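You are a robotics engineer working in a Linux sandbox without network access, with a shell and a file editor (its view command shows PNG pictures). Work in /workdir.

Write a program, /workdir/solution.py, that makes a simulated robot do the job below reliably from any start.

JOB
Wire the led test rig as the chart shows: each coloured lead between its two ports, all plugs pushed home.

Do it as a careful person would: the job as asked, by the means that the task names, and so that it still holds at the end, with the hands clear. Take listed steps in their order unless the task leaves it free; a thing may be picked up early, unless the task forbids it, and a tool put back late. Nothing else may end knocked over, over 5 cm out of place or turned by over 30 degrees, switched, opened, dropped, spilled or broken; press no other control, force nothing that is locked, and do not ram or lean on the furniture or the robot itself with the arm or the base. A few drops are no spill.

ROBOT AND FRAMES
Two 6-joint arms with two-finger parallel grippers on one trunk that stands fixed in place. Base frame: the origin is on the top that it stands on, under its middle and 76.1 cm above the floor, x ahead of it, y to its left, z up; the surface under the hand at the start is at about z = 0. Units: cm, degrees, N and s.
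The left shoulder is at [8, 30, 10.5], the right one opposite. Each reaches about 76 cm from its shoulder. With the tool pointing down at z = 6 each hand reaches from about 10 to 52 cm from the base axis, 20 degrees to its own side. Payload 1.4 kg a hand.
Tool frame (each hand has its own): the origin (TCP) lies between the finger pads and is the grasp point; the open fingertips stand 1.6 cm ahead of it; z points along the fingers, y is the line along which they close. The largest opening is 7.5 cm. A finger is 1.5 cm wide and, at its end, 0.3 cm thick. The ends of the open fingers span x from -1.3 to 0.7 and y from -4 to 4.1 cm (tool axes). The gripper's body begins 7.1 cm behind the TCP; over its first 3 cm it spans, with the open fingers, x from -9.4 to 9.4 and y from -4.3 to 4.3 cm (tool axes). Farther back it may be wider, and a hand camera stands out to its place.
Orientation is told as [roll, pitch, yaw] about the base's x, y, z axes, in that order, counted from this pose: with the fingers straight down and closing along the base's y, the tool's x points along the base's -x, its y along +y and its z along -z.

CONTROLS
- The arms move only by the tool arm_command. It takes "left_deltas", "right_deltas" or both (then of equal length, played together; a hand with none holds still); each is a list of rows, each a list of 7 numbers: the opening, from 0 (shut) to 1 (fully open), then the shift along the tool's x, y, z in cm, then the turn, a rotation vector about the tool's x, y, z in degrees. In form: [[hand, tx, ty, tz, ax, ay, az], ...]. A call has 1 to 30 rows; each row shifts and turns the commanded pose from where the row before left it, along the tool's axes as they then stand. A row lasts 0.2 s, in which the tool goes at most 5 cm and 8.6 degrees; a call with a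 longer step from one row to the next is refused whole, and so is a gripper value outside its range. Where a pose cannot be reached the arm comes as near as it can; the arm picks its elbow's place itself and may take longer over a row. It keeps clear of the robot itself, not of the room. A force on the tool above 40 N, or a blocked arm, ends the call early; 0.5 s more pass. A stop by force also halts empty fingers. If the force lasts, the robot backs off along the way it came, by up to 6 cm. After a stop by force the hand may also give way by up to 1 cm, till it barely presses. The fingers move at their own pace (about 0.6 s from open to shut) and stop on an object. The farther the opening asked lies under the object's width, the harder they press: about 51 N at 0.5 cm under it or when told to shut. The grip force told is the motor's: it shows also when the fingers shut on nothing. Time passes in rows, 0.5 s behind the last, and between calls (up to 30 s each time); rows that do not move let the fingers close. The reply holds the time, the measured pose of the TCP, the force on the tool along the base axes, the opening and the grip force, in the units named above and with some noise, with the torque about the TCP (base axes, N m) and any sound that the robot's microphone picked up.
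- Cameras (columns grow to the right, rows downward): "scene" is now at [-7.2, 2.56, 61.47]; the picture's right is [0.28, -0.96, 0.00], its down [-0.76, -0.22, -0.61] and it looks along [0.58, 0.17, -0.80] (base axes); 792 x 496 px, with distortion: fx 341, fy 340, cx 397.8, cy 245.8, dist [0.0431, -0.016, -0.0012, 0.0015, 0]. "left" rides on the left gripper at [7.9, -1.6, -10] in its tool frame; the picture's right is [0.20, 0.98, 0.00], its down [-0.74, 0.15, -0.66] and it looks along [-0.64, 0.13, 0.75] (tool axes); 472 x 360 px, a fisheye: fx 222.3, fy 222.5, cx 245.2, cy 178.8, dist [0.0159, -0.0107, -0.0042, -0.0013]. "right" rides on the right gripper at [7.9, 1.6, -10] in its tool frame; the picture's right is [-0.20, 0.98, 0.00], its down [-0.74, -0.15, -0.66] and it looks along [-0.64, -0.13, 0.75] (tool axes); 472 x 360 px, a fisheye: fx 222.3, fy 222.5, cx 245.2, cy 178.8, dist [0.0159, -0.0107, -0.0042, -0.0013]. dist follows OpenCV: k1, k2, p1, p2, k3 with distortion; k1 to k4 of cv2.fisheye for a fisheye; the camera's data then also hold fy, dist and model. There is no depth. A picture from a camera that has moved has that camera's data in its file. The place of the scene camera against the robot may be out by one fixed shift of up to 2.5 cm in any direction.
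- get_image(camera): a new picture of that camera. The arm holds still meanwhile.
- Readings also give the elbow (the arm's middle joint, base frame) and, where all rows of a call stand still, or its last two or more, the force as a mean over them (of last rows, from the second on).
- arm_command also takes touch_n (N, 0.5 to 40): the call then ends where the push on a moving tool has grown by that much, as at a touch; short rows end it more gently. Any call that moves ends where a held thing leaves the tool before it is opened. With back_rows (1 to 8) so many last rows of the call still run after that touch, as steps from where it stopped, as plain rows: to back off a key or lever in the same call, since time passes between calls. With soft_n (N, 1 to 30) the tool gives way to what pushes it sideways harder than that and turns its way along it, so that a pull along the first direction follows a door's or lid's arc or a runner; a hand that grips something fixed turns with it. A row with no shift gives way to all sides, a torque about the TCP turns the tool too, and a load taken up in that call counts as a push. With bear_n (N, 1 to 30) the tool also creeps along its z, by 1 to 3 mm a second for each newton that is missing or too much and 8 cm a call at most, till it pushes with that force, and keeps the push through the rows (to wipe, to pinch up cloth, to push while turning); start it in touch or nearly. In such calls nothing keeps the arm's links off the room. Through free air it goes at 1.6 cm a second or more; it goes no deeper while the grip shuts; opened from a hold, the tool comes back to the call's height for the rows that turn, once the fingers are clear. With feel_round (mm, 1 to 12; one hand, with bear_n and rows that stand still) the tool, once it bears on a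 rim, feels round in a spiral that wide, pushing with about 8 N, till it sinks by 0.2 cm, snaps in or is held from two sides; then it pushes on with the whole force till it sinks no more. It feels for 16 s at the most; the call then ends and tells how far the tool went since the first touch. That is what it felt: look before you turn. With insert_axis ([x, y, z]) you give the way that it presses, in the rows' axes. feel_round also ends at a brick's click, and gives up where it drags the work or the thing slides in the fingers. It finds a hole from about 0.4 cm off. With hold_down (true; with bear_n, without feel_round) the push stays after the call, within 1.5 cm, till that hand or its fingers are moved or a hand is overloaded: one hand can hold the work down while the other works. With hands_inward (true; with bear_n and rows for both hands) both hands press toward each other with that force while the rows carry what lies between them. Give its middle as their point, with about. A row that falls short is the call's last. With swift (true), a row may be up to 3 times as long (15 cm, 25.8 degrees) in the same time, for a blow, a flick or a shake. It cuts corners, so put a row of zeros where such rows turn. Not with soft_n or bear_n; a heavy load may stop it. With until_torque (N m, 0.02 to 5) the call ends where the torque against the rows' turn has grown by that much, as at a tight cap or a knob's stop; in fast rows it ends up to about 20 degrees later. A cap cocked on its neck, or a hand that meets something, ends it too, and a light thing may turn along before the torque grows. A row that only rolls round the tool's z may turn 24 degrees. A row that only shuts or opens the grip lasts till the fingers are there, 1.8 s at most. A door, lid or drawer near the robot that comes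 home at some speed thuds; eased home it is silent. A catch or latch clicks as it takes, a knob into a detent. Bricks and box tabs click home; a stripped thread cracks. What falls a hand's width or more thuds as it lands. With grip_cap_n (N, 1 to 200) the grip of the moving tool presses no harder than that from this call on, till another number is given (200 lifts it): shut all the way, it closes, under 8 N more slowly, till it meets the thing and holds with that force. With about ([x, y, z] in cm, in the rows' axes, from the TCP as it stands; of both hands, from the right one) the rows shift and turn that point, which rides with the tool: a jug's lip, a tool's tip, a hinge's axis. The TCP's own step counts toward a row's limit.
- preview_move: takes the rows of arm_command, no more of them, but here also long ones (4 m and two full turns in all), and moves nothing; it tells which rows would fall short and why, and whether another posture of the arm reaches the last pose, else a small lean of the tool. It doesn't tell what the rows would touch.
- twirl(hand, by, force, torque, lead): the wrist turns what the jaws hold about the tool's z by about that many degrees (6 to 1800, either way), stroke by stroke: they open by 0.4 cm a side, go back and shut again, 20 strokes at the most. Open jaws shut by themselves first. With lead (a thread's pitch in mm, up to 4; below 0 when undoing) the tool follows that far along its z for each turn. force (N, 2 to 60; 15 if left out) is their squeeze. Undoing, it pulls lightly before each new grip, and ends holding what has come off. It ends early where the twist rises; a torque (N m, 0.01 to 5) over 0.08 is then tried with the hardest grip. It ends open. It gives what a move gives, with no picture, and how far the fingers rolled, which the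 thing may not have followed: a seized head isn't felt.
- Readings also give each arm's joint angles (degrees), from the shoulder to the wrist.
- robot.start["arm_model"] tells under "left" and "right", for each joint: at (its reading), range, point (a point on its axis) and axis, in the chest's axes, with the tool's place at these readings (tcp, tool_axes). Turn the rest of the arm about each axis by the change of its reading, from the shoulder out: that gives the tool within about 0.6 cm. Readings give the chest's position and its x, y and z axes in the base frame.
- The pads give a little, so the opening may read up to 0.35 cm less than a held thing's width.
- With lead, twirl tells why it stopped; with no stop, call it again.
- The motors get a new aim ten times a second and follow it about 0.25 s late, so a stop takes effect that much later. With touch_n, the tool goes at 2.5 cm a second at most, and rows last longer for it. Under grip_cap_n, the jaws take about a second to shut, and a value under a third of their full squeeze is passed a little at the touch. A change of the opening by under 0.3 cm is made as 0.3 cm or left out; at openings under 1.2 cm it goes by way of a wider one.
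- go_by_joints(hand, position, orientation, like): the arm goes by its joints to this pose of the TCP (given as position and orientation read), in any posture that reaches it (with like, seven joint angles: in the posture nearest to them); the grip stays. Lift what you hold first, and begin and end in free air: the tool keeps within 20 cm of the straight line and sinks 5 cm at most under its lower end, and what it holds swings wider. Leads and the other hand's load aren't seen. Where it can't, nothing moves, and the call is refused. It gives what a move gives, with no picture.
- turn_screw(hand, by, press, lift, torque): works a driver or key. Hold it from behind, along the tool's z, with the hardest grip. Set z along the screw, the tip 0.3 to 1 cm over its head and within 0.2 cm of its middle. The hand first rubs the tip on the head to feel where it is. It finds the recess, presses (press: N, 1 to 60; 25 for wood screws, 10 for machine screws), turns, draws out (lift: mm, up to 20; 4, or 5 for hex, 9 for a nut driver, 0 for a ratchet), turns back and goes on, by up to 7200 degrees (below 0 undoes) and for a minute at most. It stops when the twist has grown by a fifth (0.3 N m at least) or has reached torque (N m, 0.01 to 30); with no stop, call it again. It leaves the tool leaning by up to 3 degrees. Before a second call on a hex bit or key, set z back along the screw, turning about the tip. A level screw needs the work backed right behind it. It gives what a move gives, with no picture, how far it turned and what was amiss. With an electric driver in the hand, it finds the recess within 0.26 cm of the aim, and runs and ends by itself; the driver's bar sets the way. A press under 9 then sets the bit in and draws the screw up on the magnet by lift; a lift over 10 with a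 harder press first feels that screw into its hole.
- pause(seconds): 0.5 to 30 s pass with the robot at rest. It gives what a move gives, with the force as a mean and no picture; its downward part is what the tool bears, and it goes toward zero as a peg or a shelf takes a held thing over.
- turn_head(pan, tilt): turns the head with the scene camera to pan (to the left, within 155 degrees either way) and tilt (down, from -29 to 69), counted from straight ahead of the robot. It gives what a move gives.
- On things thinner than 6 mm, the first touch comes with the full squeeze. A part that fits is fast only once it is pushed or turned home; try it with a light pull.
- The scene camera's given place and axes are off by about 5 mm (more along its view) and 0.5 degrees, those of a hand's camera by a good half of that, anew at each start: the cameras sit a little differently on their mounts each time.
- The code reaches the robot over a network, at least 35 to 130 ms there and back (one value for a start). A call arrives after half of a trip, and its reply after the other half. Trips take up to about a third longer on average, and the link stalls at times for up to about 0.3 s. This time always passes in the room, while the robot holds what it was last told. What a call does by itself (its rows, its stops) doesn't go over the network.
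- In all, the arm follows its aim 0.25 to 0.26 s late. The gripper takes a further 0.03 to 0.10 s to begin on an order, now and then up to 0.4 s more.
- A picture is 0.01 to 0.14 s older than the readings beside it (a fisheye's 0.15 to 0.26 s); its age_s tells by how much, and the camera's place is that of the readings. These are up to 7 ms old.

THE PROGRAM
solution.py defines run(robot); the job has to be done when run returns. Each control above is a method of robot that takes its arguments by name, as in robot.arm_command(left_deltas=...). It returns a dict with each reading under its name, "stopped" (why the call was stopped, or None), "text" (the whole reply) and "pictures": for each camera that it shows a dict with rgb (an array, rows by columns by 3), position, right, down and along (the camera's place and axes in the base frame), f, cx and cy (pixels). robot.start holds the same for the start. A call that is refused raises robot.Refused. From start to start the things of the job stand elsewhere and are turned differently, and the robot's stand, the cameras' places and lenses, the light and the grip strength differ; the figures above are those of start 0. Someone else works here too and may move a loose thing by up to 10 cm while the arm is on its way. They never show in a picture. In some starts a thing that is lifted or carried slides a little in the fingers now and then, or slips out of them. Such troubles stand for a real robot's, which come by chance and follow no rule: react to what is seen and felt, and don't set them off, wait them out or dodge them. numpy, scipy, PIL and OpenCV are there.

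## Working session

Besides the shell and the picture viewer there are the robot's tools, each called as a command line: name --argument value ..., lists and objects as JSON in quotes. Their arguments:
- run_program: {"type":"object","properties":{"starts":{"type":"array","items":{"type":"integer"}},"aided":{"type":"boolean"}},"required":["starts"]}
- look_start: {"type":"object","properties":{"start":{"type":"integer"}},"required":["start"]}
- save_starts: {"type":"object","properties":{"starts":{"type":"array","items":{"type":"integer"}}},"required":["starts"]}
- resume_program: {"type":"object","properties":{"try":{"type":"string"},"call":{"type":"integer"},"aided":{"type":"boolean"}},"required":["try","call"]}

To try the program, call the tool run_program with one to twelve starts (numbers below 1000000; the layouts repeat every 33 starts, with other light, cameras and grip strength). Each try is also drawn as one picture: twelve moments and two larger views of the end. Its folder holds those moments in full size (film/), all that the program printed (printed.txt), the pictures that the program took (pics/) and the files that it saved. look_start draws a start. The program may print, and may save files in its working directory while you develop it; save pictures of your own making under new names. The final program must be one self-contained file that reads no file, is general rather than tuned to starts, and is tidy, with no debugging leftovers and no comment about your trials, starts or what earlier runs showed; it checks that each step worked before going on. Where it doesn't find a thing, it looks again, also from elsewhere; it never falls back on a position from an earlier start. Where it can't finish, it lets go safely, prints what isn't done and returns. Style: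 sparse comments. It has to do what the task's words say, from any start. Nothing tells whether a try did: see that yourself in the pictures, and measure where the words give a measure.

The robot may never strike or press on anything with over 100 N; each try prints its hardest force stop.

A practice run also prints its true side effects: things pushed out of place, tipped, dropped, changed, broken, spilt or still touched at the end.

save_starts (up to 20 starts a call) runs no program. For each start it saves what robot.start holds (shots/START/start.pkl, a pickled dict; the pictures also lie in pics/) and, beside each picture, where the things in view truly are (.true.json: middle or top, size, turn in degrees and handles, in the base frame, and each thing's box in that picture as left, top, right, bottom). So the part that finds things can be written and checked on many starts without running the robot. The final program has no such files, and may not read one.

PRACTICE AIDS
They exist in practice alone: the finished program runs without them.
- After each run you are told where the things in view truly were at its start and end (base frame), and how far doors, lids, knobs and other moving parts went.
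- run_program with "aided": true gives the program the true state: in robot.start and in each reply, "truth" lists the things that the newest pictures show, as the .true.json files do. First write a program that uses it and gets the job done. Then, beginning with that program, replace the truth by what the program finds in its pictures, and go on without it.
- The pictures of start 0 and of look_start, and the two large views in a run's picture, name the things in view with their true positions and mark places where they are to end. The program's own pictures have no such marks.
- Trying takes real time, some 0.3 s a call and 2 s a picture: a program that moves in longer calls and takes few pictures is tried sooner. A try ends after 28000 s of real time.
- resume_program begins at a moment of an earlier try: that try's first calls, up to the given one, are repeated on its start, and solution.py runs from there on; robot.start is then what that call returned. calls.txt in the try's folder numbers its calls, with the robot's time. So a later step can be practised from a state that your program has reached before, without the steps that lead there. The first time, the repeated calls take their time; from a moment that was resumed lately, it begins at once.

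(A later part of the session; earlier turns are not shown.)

run_program --starts '[6016,6019,6020,5006,6004,6009,5021,5025]' --aided true

```text
start 6016: the program ran to its end; ended at 905 s after 628 calls; force stops 0; side effects: none; picture: runs/040_start6016/film.png
truly, at the start (base frame, cm): black test lead middle [27.3, 29.8, 0.3]; black test plug middle [36.4, 35.3, 0.6], turned -71.0 degrees; black test plug middle [37.9, 31.0, 0.6], turned -71.0 degrees; red test lead middle [23.4, 22.7, 0.3]; red test plug middle [34.0, 23.3, 0.6], turned -100.0 degrees; red test plug middle [33.3, 18.8, 0.6], turned -100.0 degrees; orange test lead middle [24.2, 9.4, 0.3]; orange test plug middle [34.7, 10.1, 0.6], turned -99.0 degrees; orange test plug middle [34.0, 5.5, 0.6], turned -99.0 degrees; blue test lead middle [26.4, -3.8, 0.3]; blue test plug middle [36.5, -0.4, 0.6], turned -84.0 degrees; blue test plug middle [37.0, -5.0, 0.6], turned -84.0 degrees; yellow test lead middle [19.8, -12.5, 0.3]; yellow test plug middle [29.9, -9.6, 0.6], turned -80.0 degrees; yellow test plug middle [29.9, -11.0, 0.6], turned -73.0 degrees; green test lead middle [26.6, -20.3, 0.3]
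truly, at the end (base frame, cm): black test lead middle [36.2, 15.4, 2.9]; black test plug middle [43.4, 4.6, 4.0], turned -90.0 degrees; black test plug middle [43.4, 26.4, 4.0], turned -90.0 degrees; red test lead middle [33.6, 24.7, 2.1]; red test plug middle [43.4, 30.6, 4.0], turned -90.0 degrees; red test plug middle [43.4, 19.6, 4.0], turned -90.0 degrees; orange test lead middle [33.3, 11.8, 2.1]; orange test plug middle [43.4, 15.4, 4.0], turned -90.0 degrees; orange test plug middle [43.4, 8.8, 4.0], turned -90.0 degrees; blue test lead middle [33.9, -11.2, 2.1]; blue test plug middle [43.4, -3.8, 4.0], turned -90.0 degrees; blue test plug middle [43.4, -18.6, 4.0], turned -90.0 degrees; yellow test lead middle [33.9, -6.5, 2.2]; yellow test plug middle [43.4, 0.4, 4.0], turned -90.0 degrees; yellow test plug middle [43.4, -14.4, 4.0], turned -90.0 degrees; green test lead middle [34.5, -19.8, 2.1]
0 missing ['All plugs are home.'] cpu 68

start 6019: the program ran to its end; ended at 825 s after 599 calls; force stops 0; side effects: none; picture: runs/040_start6019/film.png
truly, at the start (base frame, cm): black test lead middle [26.4, 34.1, 0.3]; black test plug middle [37.0, 34.2, 0.6], turned -102.0 degrees; black test plug middle [36.1, 29.7, 0.6], turned -102.0 degrees; red test lead middle [23.4, 21.5, 0.3]; red test plug middle [33.7, 24.1, 0.6], turned -88.0 degrees; red test plug middle [33.8, 19.5, 0.6], turned -88.0 degrees; orange test lead middle [21.9, 15.0, 0.3]; orange test plug middle [32.5, 14.7, 0.6], turned -104.0 degrees; orange test plug middle [31.4, 10.3, 0.6], turned -104.0 degrees; blue test lead middle [25.4, 2.7, 0.3]; blue test plug middle [35.9, 4.4, 0.6], turned -93.0 degrees; blue test plug middle [35.6, -0.2, 0.6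], turned -93.0 degrees; yellow test lead middle [19.9, -8.0, 0.3]; yellow test plug middle [30.4, -4.6, 0.6], turned -79.0 degrees; yellow test plug middle [29.8, -9.1, 0.6], turned -82.0 degrees; green test lead middle [22.4, -15.9, 0.3]
truly, at the end (base frame, cm): black test lead middle [35.0, 20.6, 2.8]; black test plug middle [43.4, 31.4, 4.0], turned -90.0 degrees; black test plug middle [43.4, 9.6, 4.0], turned -90.0 degrees; red test lead middle [33.7, 28.8, 2.1]; red test plug middle [43.4, 35.6, 4.0], turned -90.0 degrees; red test plug middle [43.4, 24.6, 4.0], turned -90.0 degrees; orange test lead middle [33.3, 17.2, 2.0]; orange test plug middle [43.4, 20.4, 4.0], turned -90.0 degrees; orange test plug middle [43.4, 13.8, 4.0], turned -90.0 degrees; blue test lead middle [33.8, -6.1, 2.2]; blue test plug middle [43.4, 1.2, 4.0], turned -90.0 degrees; blue test plug middle [43.4, -13.6, 4.0], turned -90.0 degrees; yellow test lead middle [33.9, -2.1, 2.0]; yellow test plug middle [43.4, 5.4, 4.0], turned -90.0 degrees; yellow test plug middle [43.4, -9.4, 4.0], turned -90.0 degrees; green test lead middle [34.5, -14.8, 2.1]
0 missing ['All plugs are home.'] cpu 60

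start 6020: the program ran to its end; ended at 901 s after 608 calls; force stops 0; side effects: none; picture: runs/040_start6020/film.png
truly, at the start (base frame, cm): black test lead middle [19.0, 22.9, 0.4]; black test plug middle [28.5, 27.4, 0.6], turned -75.0 degrees; black test plug middle [29.7, 23.3, 0.6], turned -78.0 degrees; red test lead middle [20.5, 17.1, 0.3]; red test plug middle [31.2, 17.1, 0.6], turned -99.0 degrees; red test plug middle [30.1, 12.6, 0.6], turned -103.0 degrees; orange test lead middle [23.3, 6.2, 0.3]; orange test plug middle [34.8, 6.3, 0.6], turned -97.0 degrees; orange test plug middle [31.4, -0.3, 0.6], turned -113.0 degrees; blue test lead middle [24.4, -2.7, 0.3]; blue test plug middle [34.4, -2.9, 0.6], turned -108.0 degrees; blue test plug middle [34.2, -7.9, 0.6], turned -107.0 degrees; yellow test lead middle [25.4, -21.1, 0.3]; yellow test plug middle [31.7, -13.4, 0.6], turned -61.0 degrees; yellow test plug middle [36.6, -18.1, 0.6], turned -64.0 degrees; green test lead middle [26.5, -24.0, 0.5]
truly, at the end (base frame, cm): black test lead middle [34.9, 10.4, 2.8]; black test plug middle [43.4, 21.4, 4.0], turned -90.0 degrees; black test plug middle [43.4, -0.4, 4.0], turned -90.0 degrees; red test lead middle [33.5, 19.8, 2.1]; red test plug middle [43.4, 25.6, 4.0], turned -90.0 degrees; red test plug middle [43.4, 14.6, 4.0], turned -90.0 degrees; orange test lead middle [33.3, 7.1, 2.1]; orange test plug middle [43.4, 10.4, 4.0], turned -90.0 degrees; orange test plug middle [43.4, 3.8, 4.0], turned -90.0 degrees; blue test lead middle [33.8, -16.2, 2.3]; blue test plug middle [43.4, -8.8, 4.0], turned -90.0 degrees; blue test plug middle [43.4, -23.6, 4.0], turned -90.0 degrees; yellow test lead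 middle [33.9, -12.1, 2.0]; yellow test plug middle [43.4, -4.6, 4.0], turned -90.0 degrees; yellow test plug middle [43.4, -19.4, 4.0], turned -90.0 degrees; green test lead middle [34.5, -24.6, 2.3]
0 missing ['All plugs are home.'] cpu 72

start 5006: the program ran to its end; ended at 821 s after 561 calls; force stops 0; side effects: none; picture: runs/040_start5006/film.png
truly, at the start (base frame, cm): black test lead middle [23.8, 46.2, 0.3]; black test plug middle [34.5, 46.6, 0.6], turned -101.0 degrees; black test plug middle [33.6, 42.0, 0.6], turned -101.0 degrees; red test lead middle [21.4, 27.3, 0.3]; red test plug middle [30.9, 32.0, 0.6], turned -76.0 degrees; red test plug middle [32.0, 27.5, 0.6], turned -76.0 degrees; orange test lead middle [22.6, 20.6, 0.3]; orange test plug middle [32.8, 23.2, 0.6], turned -88.0 degrees; orange test plug middle [33.0, 18.6, 0.6], turned -88.0 degrees; blue test lead middle [23.1, 12.1, 0.3]; blue test plug middle [33.6, 13.8, 0.6], turned -93.0 degrees; blue test plug middle [33.3, 9.2, 0.6], turned -93.0 degrees; yellow test lead middle [16.3, 0.7, 0.3]; yellow test plug middle [26.9, 0.7, 0.6], turned -103.0 degrees; yellow test plug middle [25.9, -3.8, 0.6], turned -103.0 degrees; green test lead middle [15.4, -8.6, 0.3]
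truly, at the end (base frame, cm): black test lead middle [29.9, 25.4, 2.8]; black test plug middle [38.4, 36.4, 4.0], turned -90.0 degrees; black test plug middle [38.4, 14.6, 4.0], turned -90.0 degrees; red test lead middle [28.5, 34.9, 2.0]; red test plug middle [38.4, 40.6, 4.0], turned -90.0 degrees; red test plug middle [38.4, 29.6, 4.0], turned -90.0 degrees; orange test lead middle [28.3, 22.1, 2.1]; orange test plug middle [38.4, 25.4, 4.0], turned -90.0 degrees; orange test plug middle [38.4, 18.8, 4.0], turned -90.0 degrees; blue test lead middle [30.2, -1.2, 2.5]; blue test plug middle [38.4, -8.6, 4.0], turned -91.0 degrees; blue test plug middle [38.4, 6.2, 4.0], turned -90.0 degrees; yellow test lead middle [28.9, 3.1, 2.0]; yellow test plug middle [38.4, 10.4, 4.0], turned -90.0 degrees; yellow test plug middle [38.4, -4.4, 4.0], turned -90.0 degrees; green test lead middle [29.4, -9.9, 2.5]
0 missing ['All plugs are home.'] cpu 57

start 6004: the program ran to its end; ended at 875 s after 602 calls; force stops 0; side effects: none; picture: runs/040_start6004/film.png
truly, at the start (base frame, cm): black test lead middle [21.7, 23.2, 0.3]; black test plug middle [30.9, 28.6, 0.6], turned -72.0 degrees; black test plug middle [32.3, 24.2, 0.6], turned -72.0 degrees; red test lead middle [28.7, 16.8, 0.3]; red test plug middle [39.2, 15.4, 0.6], turned -111.0 degrees; red test plug middle [37.6, 11.1, 0.6], turned -111.0 degrees; orange test lead middle [20.6, -1.0, 0.4]; orange test plug middle [29.8, 4.5, 0.6], turned -71.0 degrees; orange test plug middle [30.8, 0.7, 0.6], turned -68.0 degrees; blue test lead middle [26.0, -5.6, 0.4]; blue test plug middle [36.2, -4.3, 0.6], turned -96.0 degrees; blue test plug middle [36.4, -8.9, 0.6], turned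 -95.0 degrees; yellow test lead middle [20.6, -17.9, 0.3]; yellow test plug middle [29.2, -11.4, 0.6], turned -64.0 degrees; yellow test plug middle [30.6, -15.5, 0.6], turned -66.0 degrees; green test lead middle [20.6, -25.1, 0.4]
truly, at the end (base frame, cm): black test lead middle [35.9, 10.4, 3.3]; black test plug middle [43.4, -0.4, 4.0], turned -90.0 degrees; black test plug middle [43.4, 21.4, 4.0], turned -90.0 degrees; red test lead middle [33.5, 20.1, 2.1]; red test plug middle [43.4, 25.6, 4.0], turned -90.0 degrees; red test plug middle [43.4, 14.6, 4.0], turned -90.0 degrees; orange test lead middle [33.3, 6.6, 2.2]; orange test plug middle [43.4, 10.4, 4.0], turned -90.0 degrees; orange test plug middle [43.4, 3.8, 4.0], turned -90.0 degrees; blue test lead middle [33.8, -16.2, 2.2]; blue test plug middle [43.4, -8.8, 4.0], turned -90.0 degrees; blue test plug middle [43.4, -23.6, 4.0], turned -90.0 degrees; yellow test lead middle [33.9, -12.0, 2.1]; yellow test plug middle [43.4, -4.6, 4.0], turned -90.0 degrees; yellow test plug middle [43.4, -19.4, 4.0], turned -90.0 degrees; green test lead middle [34.5, -24.9, 2.3]
0 missing ['All plugs are home.'] cpu 61

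start 6009: the program ran to its end; ended at 1509 s after 986 calls; force stops 0; side effects: none; picture: runs/040_start6009/film.png
truly, at the start (base frame, cm): black test lead middle [26.3, 31.5, 0.3]; black test plug middle [35.9, 36.0, 0.6], turned -77.0 degrees; black test plug middle [36.9, 31.5, 0.6], turned -77.0 degrees; red test lead middle [25.8, 20.6, 0.4]; red test plug middle [34.9, 24.8, 0.6], turned -78.0 degrees; red test plug middle [36.3, 22.7, 0.7], turned -71.0 degrees; orange test lead middle [25.5, 17.5, 0.4]; orange test plug middle [36.9, 15.5, 0.6], turned -109.0 degrees; orange test plug middle [32.8, 11.4, 0.6], turned -108.0 degrees; blue test lead middle [25.0, 3.4, 0.3]; blue test plug middle [35.1, 6.5, 0.6], turned -85.0 degrees; blue test plug middle [35.5, 1.9, 0.6], turned -85.0 degrees; yellow test lead middle [23.9, -8.5, 0.4]; yellow test plug middle [33.5, -3.9, 0.6], turned -77.0 degrees; yellow test plug middle [34.5, -8.4, 0.6], turned -77.0 degrees; green test lead middle [20.6, -12.0, 0.3]
truly, at the end (base frame, cm): black test lead middle [35.3, 20.7, 2.9]; black test plug middle [43.4, 9.6, 4.0], turned -91.0 degrees; black test plug middle [43.4, 31.4, 4.0], turned -90.0 degrees; red test lead middle [34.0, 28.1, 2.2]; red test plug middle [43.4, 35.6, 4.0], turned -89.0 degrees; red test plug middle [43.4, 24.6, 4.0], turned -90.0 degrees; orange test lead middle [33.8, 18.0, 2.1]; orange test plug middle [43.4, 20.4, 4.0], turned -90.0 degrees; orange test plug middle [43.4, 13.8, 4.0], turned -90.0 degrees; blue test lead middle [35.8, -6.5, 2.7]; blue test plug middle [43.4, -13.6, 4.0], turned -90.0 degrees; blue test plug middle [43.4, 1.2, 4.0], turned -90.0 degrees; yellow test lead middle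 [34.9, -4.6, 2.1]; yellow test plug middle [43.4, 5.4, 4.0], turned -89.0 degrees; yellow test plug middle [43.2, -9.4, 4.0], turned -90.0 degrees; green test lead middle [32.6, -17.8, 1.4]
1 missing [] cpu 108

start 5021: the program ran to its end; ended at 933 s after 668 calls; force stops 0; side effects: none; picture: runs/040_start5021/film.png
truly, at the start (base frame, cm): black test lead middle [20.4, 26.5, 0.3]; black test plug middle [30.8, 24.3, 0.6], turned -114.0 degrees; black test plug middle [28.9, 20.1, 0.6], turned -116.0 degrees; red test lead middle [25.3, 19.4, 0.3]; red test plug middle [35.9, 19.1, 0.6], turned -105.0 degrees; red test plug middle [34.7, 14.6, 0.6], turned -105.0 degrees; orange test lead middle [24.4, 7.4, 0.3]; orange test plug middle [35.0, 8.1, 0.6], turned -99.0 degrees; orange test plug middle [34.2, 3.5, 0.6], turned -99.0 degrees; blue test lead middle [29.1, -4.8, 0.3]; blue test plug middle [39.7, -5.4, 0.6], turned -106.0 degrees; blue test plug middle [38.5, -9.9, 0.6], turned -106.0 degrees; yellow test lead middle [20.8, -13.7, 0.3]; yellow test plug middle [31.2, -12.0, 0.6], turned -93.0 degrees; yellow test plug middle [31.0, -16.6, 0.6], turned -93.0 degrees; green test lead middle [22.8, -29.3, 0.3]
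truly, at the end (base frame, cm): black test lead middle [37.0, 10.9, 4.0]; black test plug middle [43.4, 21.4, 4.0], turned -89.0 degrees; black test plug middle [43.4, -0.4, 4.0], turned -90.0 degrees; red test lead middle [36.5, 15.8, 3.0]; red test plug middle [43.4, 25.6, 4.0], turned -89.0 degrees; red test plug middle [43.4, 14.6, 4.0], turned -90.0 degrees; orange test lead middle [33.3, 6.9, 2.1]; orange test plug middle [43.4, 10.4, 4.0], turned -90.0 degrees; orange test plug middle [43.4, 3.8, 4.0], turned -90.0 degrees; blue test lead middle [34.0, -15.3, 2.2]; blue test plug middle [43.4, -8.8, 4.0], turned -89.0 degrees; blue test plug middle [43.4, -23.6, 4.0], turned -90.0 degrees; yellow test lead middle [33.9, -13.0, 2.1]; yellow test plug middle [43.4, -4.6, 4.0], turned -90.0 degrees; yellow test plug middle [43.4, -19.4, 4.0], turned -90.0 degrees; green test lead middle [34.5, -24.8, 2.2]
0 missing ['All plugs are home.'] cpu 72

start 5025: the program ran to its end; ended at 795 s after 546 calls; force stops 0; side effects: none; picture: runs/040_start5025/film.png
truly, at the start (base frame, cm): black test lead middle [21.7, 34.7, 0.3]; black test plug middle [32.0, 37.1, 0.6], turned -89.0 degrees; black test plug middle [32.1, 32.5, 0.6], turned -89.0 degrees; red test lead middle [20.5, 27.1, 0.3]; red test plug middle [31.0, 25.5, 0.6], turned -111.0 degrees; red test plug middle [29.4, 21.2, 0.6], turned -111.0 degrees; orange test lead middle [21.7, 14.1, 0.3]; orange test plug middle [32.1, 15.9, 0.6], turned -93.0 degrees; orange test plug middle [31.9, 11.3, 0.6], turned -93.0 degrees; blue test lead middle [25.7, 6.4, 0.3]; blue test plug middle [36.3, 6.5, 0.6], turned -102.0 degrees; blue test plug middle [35.4, 2.0, 0.6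], turned -102.0 degrees; yellow test lead middle [26.8, -8.3, 0.3]; yellow test plug middle [37.0, -5.3, 0.6], turned -87.0 degrees; yellow test plug middle [37.2, -10.0, 0.6], turned -87.0 degrees; green test lead middle [19.8, -10.7, 0.4]
truly, at the end (base frame, cm): black test lead middle [36.5, 20.5, 2.8]; black test plug middle [43.4, 9.6, 4.0], turned -91.0 degrees; black test plug middle [43.4, 31.4, 4.0], turned -90.0 degrees; red test lead middle [33.5, 30.1, 2.2]; red test plug middle [43.4, 35.6, 4.0], turned -90.0 degrees; red test plug middle [43.4, 24.6, 4.0], turned -90.0 degrees; orange test lead middle [33.3, 16.7, 2.2]; orange test plug middle [43.4, 20.4, 4.0], turned -90.0 degrees; orange test plug middle [43.4, 13.8, 4.0], turned -90.0 degrees; blue test lead middle [33.9, -5.1, 2.3]; blue test plug middle [43.4, 1.2, 4.0], turned -90.0 degrees; blue test plug middle [43.4, -13.6, 4.0], turned -91.0 degrees; yellow test lead middle [34.0, -2.9, 2.2]; yellow test plug middle [43.4, 5.4, 4.0], turned -89.0 degrees; yellow test plug middle [43.4, -9.4, 4.0], turned -91.0 degrees; green test lead middle [34.4, -14.9, 2.6]
0 missing ['All plugs are home.'] cpu 51
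```

```bash
cd /workdir && ls && ls src && wc -l src/* && cat build.sh final.sh
```

```text
__pycache__
a10.py
a11.py
a12.py
a13.py
a14.py
a15.py
a16.py
a17.py
a18.py
a19.py
a20.py
a21.py
a22.py
a23.py
a24.py
a25.py
a26.py
a27.py
a28.py
a29.py
a30.py
a31.py
a32.py
a33.py
a34.py
a35.py
a36.py
a37.py
a38.py
a39.py
a40.py
a6.py
a7.py
a8.py
a9.py
build.sh
c1.py
c2.py
c3.py
c4.py
c5.py
c6.py
c7.py
c8.py
cam.py
dbg.py
e1.py
e10.py
e11.py
e12.py
e13.py
e14.py
e2.py
e3.py
e4.py
e5.py
e6.py
e7.py
e8.py
e9.py
fin.py
final.sh
final_033.py
final_034.py
hv.py
kin.py
lint.py
mock.py
off.py
pics
pk.py
pv.py
r1.py
runs
s.py
shots
solution.py
src
src_013
src_016
src_019
src_021
src_023
src_024
src_026
src_028
src_030
src_031
src_032
src_033
src_034
start0
steps.py
steps2.py
sub.py
sv.py
t1.py
t10.py
t11.py
t12.py
t13.py
t14.py
t15.py
t16.py
t17.py
t18.py
t19.py
t2.py
t20.py
t21.py
t22.py
t23.py
t24.py
t25.py
t26.py
t27.py
t28.py
t29.py
t3.py
t30.py
t31.py
t32.py
t33.py
t34.py
t35.py
t36.py
t37.py
t38.py
t39.py
t4.py
t40.py
t41.py
t42.py
t5.py
t6.py
t7.py
t8.py
t9.py
uc.py
ue.py
uh.py
uh2.py
uh3.py
un.py
us.py
v
xlib.py
00_head.py
10_arm.py
20_rig.py
30_face.py
40_plug.py
42_chart.py
45_fingers.py
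50_hand.py
52_fitter.py
55_plan.py
60_job.py
  123 src/00_head.py
  213 src/10_arm.py
   24 src/20_rig.py
  102 src/30_face.py
  183 src/40_plug.py
   31 src/42_chart.py
   37 src/45_fingers.py
   86 src/50_hand.py
  267 src/52_fitter.py
  137 src/55_plan.py
  318 src/60_job.py
 1521 total
#!/bin/sh
cd /workdir; if [ -n "$1" ]; then cat src/*.py dbg.py "$@" > solution.py; else cat src/*.py > solution.py; fi; python3 -m py_compile solution.py
python3 lint.py
#!/bin/sh
cd /workdir; cat src/*.py | grep -v -E '^\s*(note|self\.say)\(' > solution.py; python3 -m py_compile solution.py; python3 lint.py
```

```bash
cd /workdir && ls runs/040_start6009 && wc runs/040_start6009/notes.txt && cat runs/040_start6009/printed.txt | tail -30
```

```text
calls.txt
film
film.png
log.pkl
notes.txt
pics
printed.txt
solution.py
  666  9537 47953 runs/040_start6009/notes.txt
1 missing [] cpu 108
```

```bash
cd /workdir && python3 s.py 040_start6009 | cut -c1-220 | head -90
```

```text
== 040_start6009 clean 11 of 42 t t1508
  21 wire red (-10,21,12)>0 s 12/0!
  57 wire red (-5,18,-24)>2 e0,1 s 12/0!
  94 wire yel (-11,-12,13)>9 s 16/0!
  132 wire yel (-4,-5,12)>6 s 12/0? s 12/0? s 16/4!
  203 wire gre (-12,-21,-56)>12^ s 16/0!
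  240 wire gre (-5,-16,-37)>8 e0,-1 c0.22 W0.0 g0.46,-2.27
  259 tug gre (-5,-15,-30)>(-9,-17) s3 k0 cr0.3 e0,-1
  275 tug gre (-4,-14,-20)>(-13,-14) s6 k0 cr0.19 e-3,0
  291 wire gre (-5,-14,-21)>8 e0,-1 W0.0 g0.98,-1.11
  311 tug gre (-5,-14,-17)>(-8,-14) s0 k0 cr0.19 e0,-1 c0.22 W0.0 g0.9,-2.3
  329 tug pur (-6,-27,-21)>(-9,-23) s0 k0 cr0.38 e0,1
  350 wire pur (-7,-31,-13)>13 s 16/0!
  388 wire pur (-8,-23,33)>11 e0,1^ s 16/4!
  425 tug blu (-9,-2,-11)>(-20,-1) s6 k0 cr0.22
  441 tug blu (-9,-2,-1)>(-21,2) s9 k0 cr0.32
  455 wire blu (-9,-2,24)>7 s 16/0!
  492 wire blu (-8,5,33)>10 s 12/0!
  532 wire ora (-13,10,-59)>4^ s 12/0!
  569 wire ora (-6,13,-92)>3 e-1.5,0^ s 6/0!
  603 wire bla (-8,28,12)>1 e-5,0^ s 12/0!
  640 wire bla (-6,35,25)>5 e0,1^^^ s 12/0!
  679 wire gre (-5,-14,-24)>8 e-1.5,3 c0.16 W0.0 g1.16,-1.5
  699 wire gre (-4,-16,-35)>8 e0,-3 W0.0 g1.06,-1.03
  719 tug gre (-5,-16,-39)>(-6,-19) s0 k0 cr0. e0,-3 W0.0 g1.01,-1.14
  739 tug gre (-5,-16,-41)>(-12,-16) s5 k0 cr0. e-5,0
  757 wire gre (-6,-16,-33)>8 e0,-3 W0.0 g0.84,-1.06
  777 tug gre (-5,-15,-36)>(-5,-18) s0 k0 cr0. e0,-3 W0.27 g0.49,-1.71
  801 search green -18.3 0.87
  801 tug gre (-5,-15,-38)>(-10,-18) s3 k0 cr0. e-5,0
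  819 press blu>10 16/4?
  839 wire gre (-5,-16,2)>8 e-3,-1 W0.0 g0.52,-2.1
  859 press blu>10 30/0?
  891 search green -18.3 1.1
  891 tug gre (-3,-15,1)>(-12,-17) s5 k0 cr0. e0,-2
  909 tug gre (-5,-16,-16)>(-11,-18) s5 k0 cr0. e-3,0
  927 tug gre (-3,-16,-1)>(-11,-19) s4 k0 cr0. e0,-2
  948 search green -15.01 0.76
  953 search green -3.01 0.76
  958 search green -27.01 0.76
  963 search green 8.99 0.76
  968 search green -36. 0.76
  968 tug gre (-4,-15,20)>(-12,-18) s6 k0 cr0. e-3,0
```

```bash
cd /workdir && cat src/60_job.py
```

```text
class Lost(Exception):
    """The rig or its chart can't be made out."""


class Job:
    CLEAR, FAINT, CROWDED = 0.8, 0.4, 0.4
    TRIES, PRESSES = 18, 8

    def __init__(self, robot):
        self.robot, self.face = Link(robot), Face()
        self.arms, self.hands = [Arm(self.robot, side) for side in ("left", "right")], []
        self.filled, self.home, self.short, self.tried, self.doubtful = set(), set(), set(), set(), []
        self.tries, self.fetches, self.presses, self.checks = (collections.Counter() for _ in range(4))
        self.failed, self.tugged, self.unseen = [], [], []
        self.chart, self.colours, self.rears, self.pops, self.last_port = {}, {}, {}, 0, 0

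    def picture(self):
        return Camera(self.robot.get_image(camera="scene")["pictures"]["scene"])

    def locate(self):
        """The rig's frame, the scene camera's pose in it, and the chart."""
        for pan, tilt in ((0, 50), (12, 45), (-12, 45), (0, 40), (0, 55)):
            self.robot.turn_head(pan=pan, tilt=tilt)
            camera = self.picture()
            rig, clear = find_rig(camera)
            if clear > 3:
                camera = camera.at(inv(rig) @ camera.T)
                camera = self.face.align(camera, camera.T, np.array([1.5, 1.5, 1.5, 0.4, 0.4, 0.4]))[0]
                chart = read_chart(View(camera))
                if chart:
                    return rig, camera.T, chart
        raise Lost("the row of ports or the chart was not made out")

    def survey_view(self, hand, y):
        """A picture of the boxes from about this place along them, with its true pose."""
        spread = np.array([1.5, 1.2, 1.2, 3.5, 3, 3])
        poses = [frame([x, y + aside, z], turn([0, pitch, 0]))
                 for x, aside, z, pitch in ((-8, 0, 12.5, -20), (-6, 1, 12.5, -15), (-5, -1, 12.5, -12), (-4.5, 0, 13.5, -4))]
        for pose in sorted(poses, key=lambda pose: hand.reaches(pose) < 0):
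            hand.travel(pose)
            guess = hand.snap()
            camera, marks = self.face.align(search_ports(guess, spread), guess.T, spread, reaches=(0.6, 0.4, 0.3))
            note("survey", y, marks)
            if marks >= 5:
                return camera, hand.arm.q
        raise Lost(f"the {hand.arm.side} hand's camera did not find the ports")

    def survey(self):
        for arm in self.arms:
            arm.move(tool_frame([39, arm.sign * 29.5, 16], 8), tool_frame([34, arm.sign * 30, 18], 20), parked(arm, 11))
            arm.sync()
        rig, self.eye, self.chart = self.locate()
        self.colours = {port: colour for colour, ports in self.chart.items() for port in ports}
        self.hands, cameras = [Fitter(arm, rig, self.face, self.filled) for arm in self.arms], []
        for hand in self.hands:
            views = [self.survey_view(hand, hand.arm.sign * y) for y in (8, 25)]
            hand.seat([camera for camera, _ in views])
            for camera, q in views:
                hand.correct(camera, q)
                cameras.append(camera)
            hand.park()
        self.face.learn(cameras)

    @staticmethod
    def near(places, colour, point):
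        return sum(other == colour and np.linalg.norm(place[:2] - point[:2]) < 1.5 for other, place in places)

    def free(self, colour):
        return sorted(set(self.chart[colour]) - self.filled)

    def candidates(self, view, colour):
        """What may be this lead's loose plugs, each with how clearly it shows, the clearest first."""
        anchors = PORTS[[port for port in self.chart[colour] if port in self.filled]]
        found = [(clear - 0.25 * self.near(self.unseen, colour, plug), plug) for plug, clear in view.find_plugs(colour)
                 if not any(hand.hides(view.eye, plug[:3]) for hand in self.hands)
                 and np.all(cdist(anchors, plug[None, :3]) < CABLE + 4)]
        found.sort(key=lambda f: -f[0])
        note("loose", colour, *[np.r_[p[[0, 1, 3]], c] for c, p in found[:3]], cam=view.camera)
        return found[:len(self.free(colour))]

    def search(self, colour, found):
        """Looks for a plug of this lead with a hand's camera, from along the row of boxes, first where one may lie."""
        likely = found[0][1][1] if found and found[0][0] > self.FAINT else PORT_Y[list(self.chart[colour])].mean()
        for y in np.clip(likely + np.array([0, 12, -12, 24, -24]), -36, 36)[:3 if self.tries[colour] < 6 else None]:
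            pose = frame([-11, y, 13], turn([0, 15, 0]))
            hand = max(self.hands, key=lambda hand: hand.reaches(pose))
            hand.travel(pose)
            view = View(hand.look())
            hand.park()
            found = found + [(clear, plug) for clear, plug in self.candidates(view, colour) if abs(plug[1] - y) < 12]
            clear, plug = max(found, key=lambda f: f[0], default=(0, None))
            note("search", colour, y, clear)
            if clear > self.CLEAR:
                break
        return plug if clear > self.FAINT else None

    def choose(self, view):
        """The next lead's colour, the plug to take, its port, and whether that plug shows or only its cable does.

        A lead is finished before another is begun."""
        left = [colour for colour in self.chart if self.free(colour) and self.tries[colour] < self.TRIES]
        if not left:
            return None
        turns = min(self.tries[colour] // 6 for colour in left)
        found = {colour: self.candidates(view, colour) for colour in left if self.tries[colour] // 6 == turns}
        ends = {colour: [plug for clear, plug in found[colour] if clear > self.CLEAR] for colour in found}
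        begun = [colour for colour in ends if len(self.free(colour)) == 1]
        if not begun:
            traced = {colour: view.far_end(colour, plugs[0]) for colour, plugs in ends.items() if len(plugs) == 1 and not turns}
            whole = {colour: plugs for colour, plugs in ends.items() if len(plugs) == 2}
            whole.update((colour, ends[colour] + [end]) for colour, end in traced.items() if end is not None)
            if whole:
                colour, plug, port = plan(self.chart, whole, [other for other in self.chart if not self.free(other)], self.reachable)
                note("traced", *traced, "->", colour, plug is traced.get(colour))
                return colour, plug, port, plug is not traced.get(colour)
        colour = (begun or list(ends))[0]
        plug = ends[colour][0] if ends[colour] else self.search(colour, found[colour])
        shows = plug is not None
        if begun and not shows:
            plug = view.far_end(colour, view.behind(*self.filled.intersection(self.chart[colour])))
            note("search", colour, "by cable", plug)
        return colour, plug, min(self.free(colour), key=lambda port: abs(PORT_Y[port] - plug[1]) if shows else 0), shows

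    def hand_for(self, low, *goals):
        """The hand that best reaches down to this pose and on to the goals, if there is room for it."""
        if clearance(low, self.filled) < 0.3:
            return None
        ease = [hand.reaches(low, raised(low, 10), *goals) for hand in self.hands]
        return self.hands[int(np.argmax(ease))] if max(ease) > 3 else None

    def reachable(self, plug, port):
        return self.hand_for(over(plug), over(seated(port))) is not None

    def spot_for(self, hand, end, piece, length, skew, port):
        """The cost and the hand's pose at the best place to which it can draw the plug, best one with the port in reach."""
        best = (np.inf, None)
        for cost, spot, there in sorted(end.spots(piece, length), key=lambda spot: spot[0]):
            if cost >= best[0]:
                break
            low = over(there, 0, flip(skew))
            if clearance(low, self.filled) > 0.3 and hand.reaches(low) > 3:
                best = min(best, (cost + 0.5 * (not self.reachable(spot, port)), low), key=lambda way: way[0])
        return best

    def way_to_fetch(self, end, port):
        grasps = [(cost + 0.6 * self.near(self.tugged, end.colour, piece), length, piece, skew)
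                  for cost, length, piece, skew in end.grasps()]
        best, tried = (np.inf, None), set()
        for cost, length, piece, skew in sorted(grasps, key=lambda grasp: grasp[0]):
            hand = cost < best[0] and (length, flip(skew)) not in tried and self.hand_for(over(piece, 0, skew))
            if hand:
                tried.add((length, flip(skew)))
                more, low = self.spot_for(hand, end, piece, length, skew, port)
                cost += end.entry(hand, piece, skew)[0] + more
                best = min(best, (cost, (hand, piece, length, skew, low)), key=lambda way: way[0])
        note("cost", best[0])
        return best[1]

    def way_to_wire(self, end, port):
        """The cost of taking the plug as it lies, with the hand and the skew for that."""
        hands = {skew: self.hand_for(over(end.plug, 0, skew), over(seated(port))) for skew in (0, 20, -20)}
        cost, hand, skew = min(((end.crowd(end.plug, skew) + 0.3 * end.entry(hand, end.plug, skew)[0] + abs(skew) / 200, hand, skew)
                                for skew, hand in hands.items() if hand), key=lambda way: way[0], default=(np.inf, None, 0))
        return cost + 0.25 * self.near(self.failed, end.colour, end.plug), hand, skew

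    def fetch(self, end, hand, piece, length, skew, low):
        """Draws a plug into the open, by its body or by a free piece of its cable."""
        note("tug", end.colour, end.plug, apply(low, GRIP), length, skew, end.crowd(end.plug), path=end.path)
        self.tugged.append((end.colour, piece))
        self.fetches[end.colour] += 1
        seen = (hand.sight_cable if length else hand.sight_plug)(end.colour, piece, skew, end.entry(hand, piece, skew)[1])
        if seen is None:
            self.unseen.append((end.colour, end.plug))
        elif (hand.take_cable if length else hand.take_plug)(seen, skew):
            if hand.carry([raised(hand.pose, 1) @ frame(hand.within_reach([-1.5 if abs(skew) < 90 else 0, 0, 0]))]):
                hand.put(low)
        hand.leave()

    def wire(self, end, hand, skew, port):
        """Takes the plug up, out the way that the fingers came in, and sets it into the port."""
        note("wire", end.colour, end.plug, end.crowd(end.plug, skew), port)
        self.failed.append((end.colour, end.plug))
        self.fetches[end.colour], entry = 0, end.entry(hand, end.plug, skew)[1]
        plug = hand.sight_plug(end.colour, end.plug, skew, entry)
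        if plug is None:
            self.unseen.append((end.colour, end.plug))
        elif hand.take_plug(plug, skew):
            ahead = end.crowd(np.r_[along_plug(plug[None], [2])[0, 0], plug[3:]]) > self.CROWDED
            out = hand.within_reach(entry - [3.5 if ahead else 2.3, 0, 0])
            way = [hand.pose @ frame(step) for step in (out * [0.5, 0.5, 0] + [0, 0, 0.4], out + [0, 0, 1.3], out + [0, 0, 6.5])]
            if hand.carry(way, hand.at_port(port, -2, z=3.5), hand.at_port(port, -2, z=0.3)):
                home, inside = hand.insert(port)
                self.record(port, home, inside, hand.cramped)
                self.tried.add(port)
                if not inside:
                    self.lay_down(hand, end.view, port)
            elif hand.holds():
                hand.go(raised(hand.pose, way[-1][2, 3] - hand.pose[2, 3]), *way[::-1], pace=2)
        hand.leave()

    def lay_down(self, hand, view, port):
        """Backs away from the port with the plug and lays it on a free place near it."""
        if hand.holds():
            hand.go(frame([-4.5, 0, 0]) @ hand.pose, pace=1)
            plug = flat(seated(port)) - [6, 0, 0, 0, 0]
            low = self.spot_for(hand, LooseEnd(view, self.colours[port], plug, self.chart, self.filled), plug, 0, 0, port)[1]
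            hand.put(over(plug) if low is None else low)

    def record(self, port, home, inside, cramped):
        if not inside or port in self.short:
            self.rears.pop(port, None)
        for ports, member in ((self.home, home), (self.filled, inside), (self.short, home and cramped)):
            (ports.add if member else ports.discard)(port)
        if home:
            for places in (self.failed, self.tugged, self.unseen):
                places[:] = [place for place in places if place[0] != self.colours[port]]

    def press(self, view, port, gently=False):
        """Pushes a plug home with a new grip; one that still won't go is drawn out again."""
        note("press", self.colours[port], port)
        hand, was_home = max(self.hands, key=lambda hand: hand.reaches(over(seated(port)))), port in self.home
        self.presses[port] += 1
        home, inside = hand.press(port, gently), hand.holds()
        if was_home and (home or not inside):
            self.pops = min(self.pops + 1, self.robot.sounds.count("pop"))
        stuck = inside and not (home or was_home) and self.presses[port] % 2 == 0
        self.record(port, inside and (home or was_home), inside and not stuck, hand.cramped)
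        if stuck:
            self.tried.add(port)
            self.lay_down(hand, view, port)
        hand.leave()

    def moved(self, view, port):
        """Whether a plug that has snapped in may be short, no longer shows, or shows farther out than it did at first."""
        rear = view.rear(self.colours[port], port)
        (mm, _), share = match(self.rears.setdefault(port, rear)[7:-7], rear)
        return port in self.short or view.in_port(self.colours[port], port) < 0.3 or (mm > 1 and share > 0.85)

    def suspect(self, view):
        """A port whose plug isn't known to be home: it hasn't snapped in, or a plug was heard popping out."""
        note("shown", np.array([view.in_port(self.colours[port], port) for port in range(14)]), sorted(self.filled), cam=view.camera)
        shown = {port: view.in_port(colour, port) for port, colour in self.colours.items()}
        self.filled.update(port for port in self.tried if shown[port] > 0.55)
        self.tried.clear()
        pops = self.robot.sounds.count("pop")
        if pops <= self.pops:
            self.doubtful = []
        elif not self.doubtful:
            self.doubtful = sorted(self.home, key=lambda port: (shown[port] > 0.48, abs(port - self.last_port)))
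        if len(self.doubtful) == 1:
            self.pops = pops
        if self.doubtful:
            return self.doubtful.pop(0)
        return min((port for port in self.filled - self.home if self.presses[port] < self.PRESSES), default=None)

    def attempt(self, view, colour, plug, port, shows):
        """Wires the plug if it lies free, else draws it into the open, as also one that shows only by its cable."""
        self.tries[colour] += 1 if plug is not None else 3
        if plug is not None:
            end, self.last_port = LooseEnd(view, colour, plug, self.chart, self.filled), port
            cost, hand, skew = self.way_to_wire(end, port) if shows else (np.inf, None, 0)
            way = None if hand and (cost < self.CROWDED or self.fetches[colour] >= 2) else self.way_to_fetch(end, port)
            if way:
                self.fetch(end, *way)
            elif hand:
                self.wire(end, hand, skew, port)
            else:
                note("search", colour, "no way", plug)
                self.unseen += 2 * [(colour, plug)]

    def step(self):
        """Looks at the table and does the next thing; tells whether there was any."""
        view = View(self.picture().at(self.eye))
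        moved = [port for port in self.home if self.moved(view, port) and self.checks[port] < 2]
        port = self.suspect(view)
        if port is not None:
            self.press(view, port)
            return True
        if moved:
            self.checks[moved[0]] += 1
            self.press(view, moved[0], gently=self.checks[moved[0]] == 1)
            return True
        choice = self.choose(view)
        if choice is None:
            return False
        self.attempt(view, *choice)
        return True

    def work(self):
        for _ in range(4):
            try:
                while self.step():
                    note("filled", len(self.filled), self.robot.sounds.count("pop"))
                    pass
                return
            except self.robot.Refused as refusal:
                print("A move was refused:", refusal)
                for hand in self.hands:
                    hand.leave()


def run(robot):
    job = Job(robot)
    try:
        job.survey()
        job.work()
    except (Lost, robot.Refused) as trouble:
        print("Stopped:", trouble)
        for arm in job.arms:
            arm.grip(OPENING)
    for port in sorted(set(job.colours) - job.home):
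        print(f"Not done: the {job.colours[port]} lead is not home in port {port + 1} from the left.")
    if not job.chart:
        print("Not done: no lead is wired.")
    if len(job.home) == len(PORTS):
        print("All plugs are home.")
```

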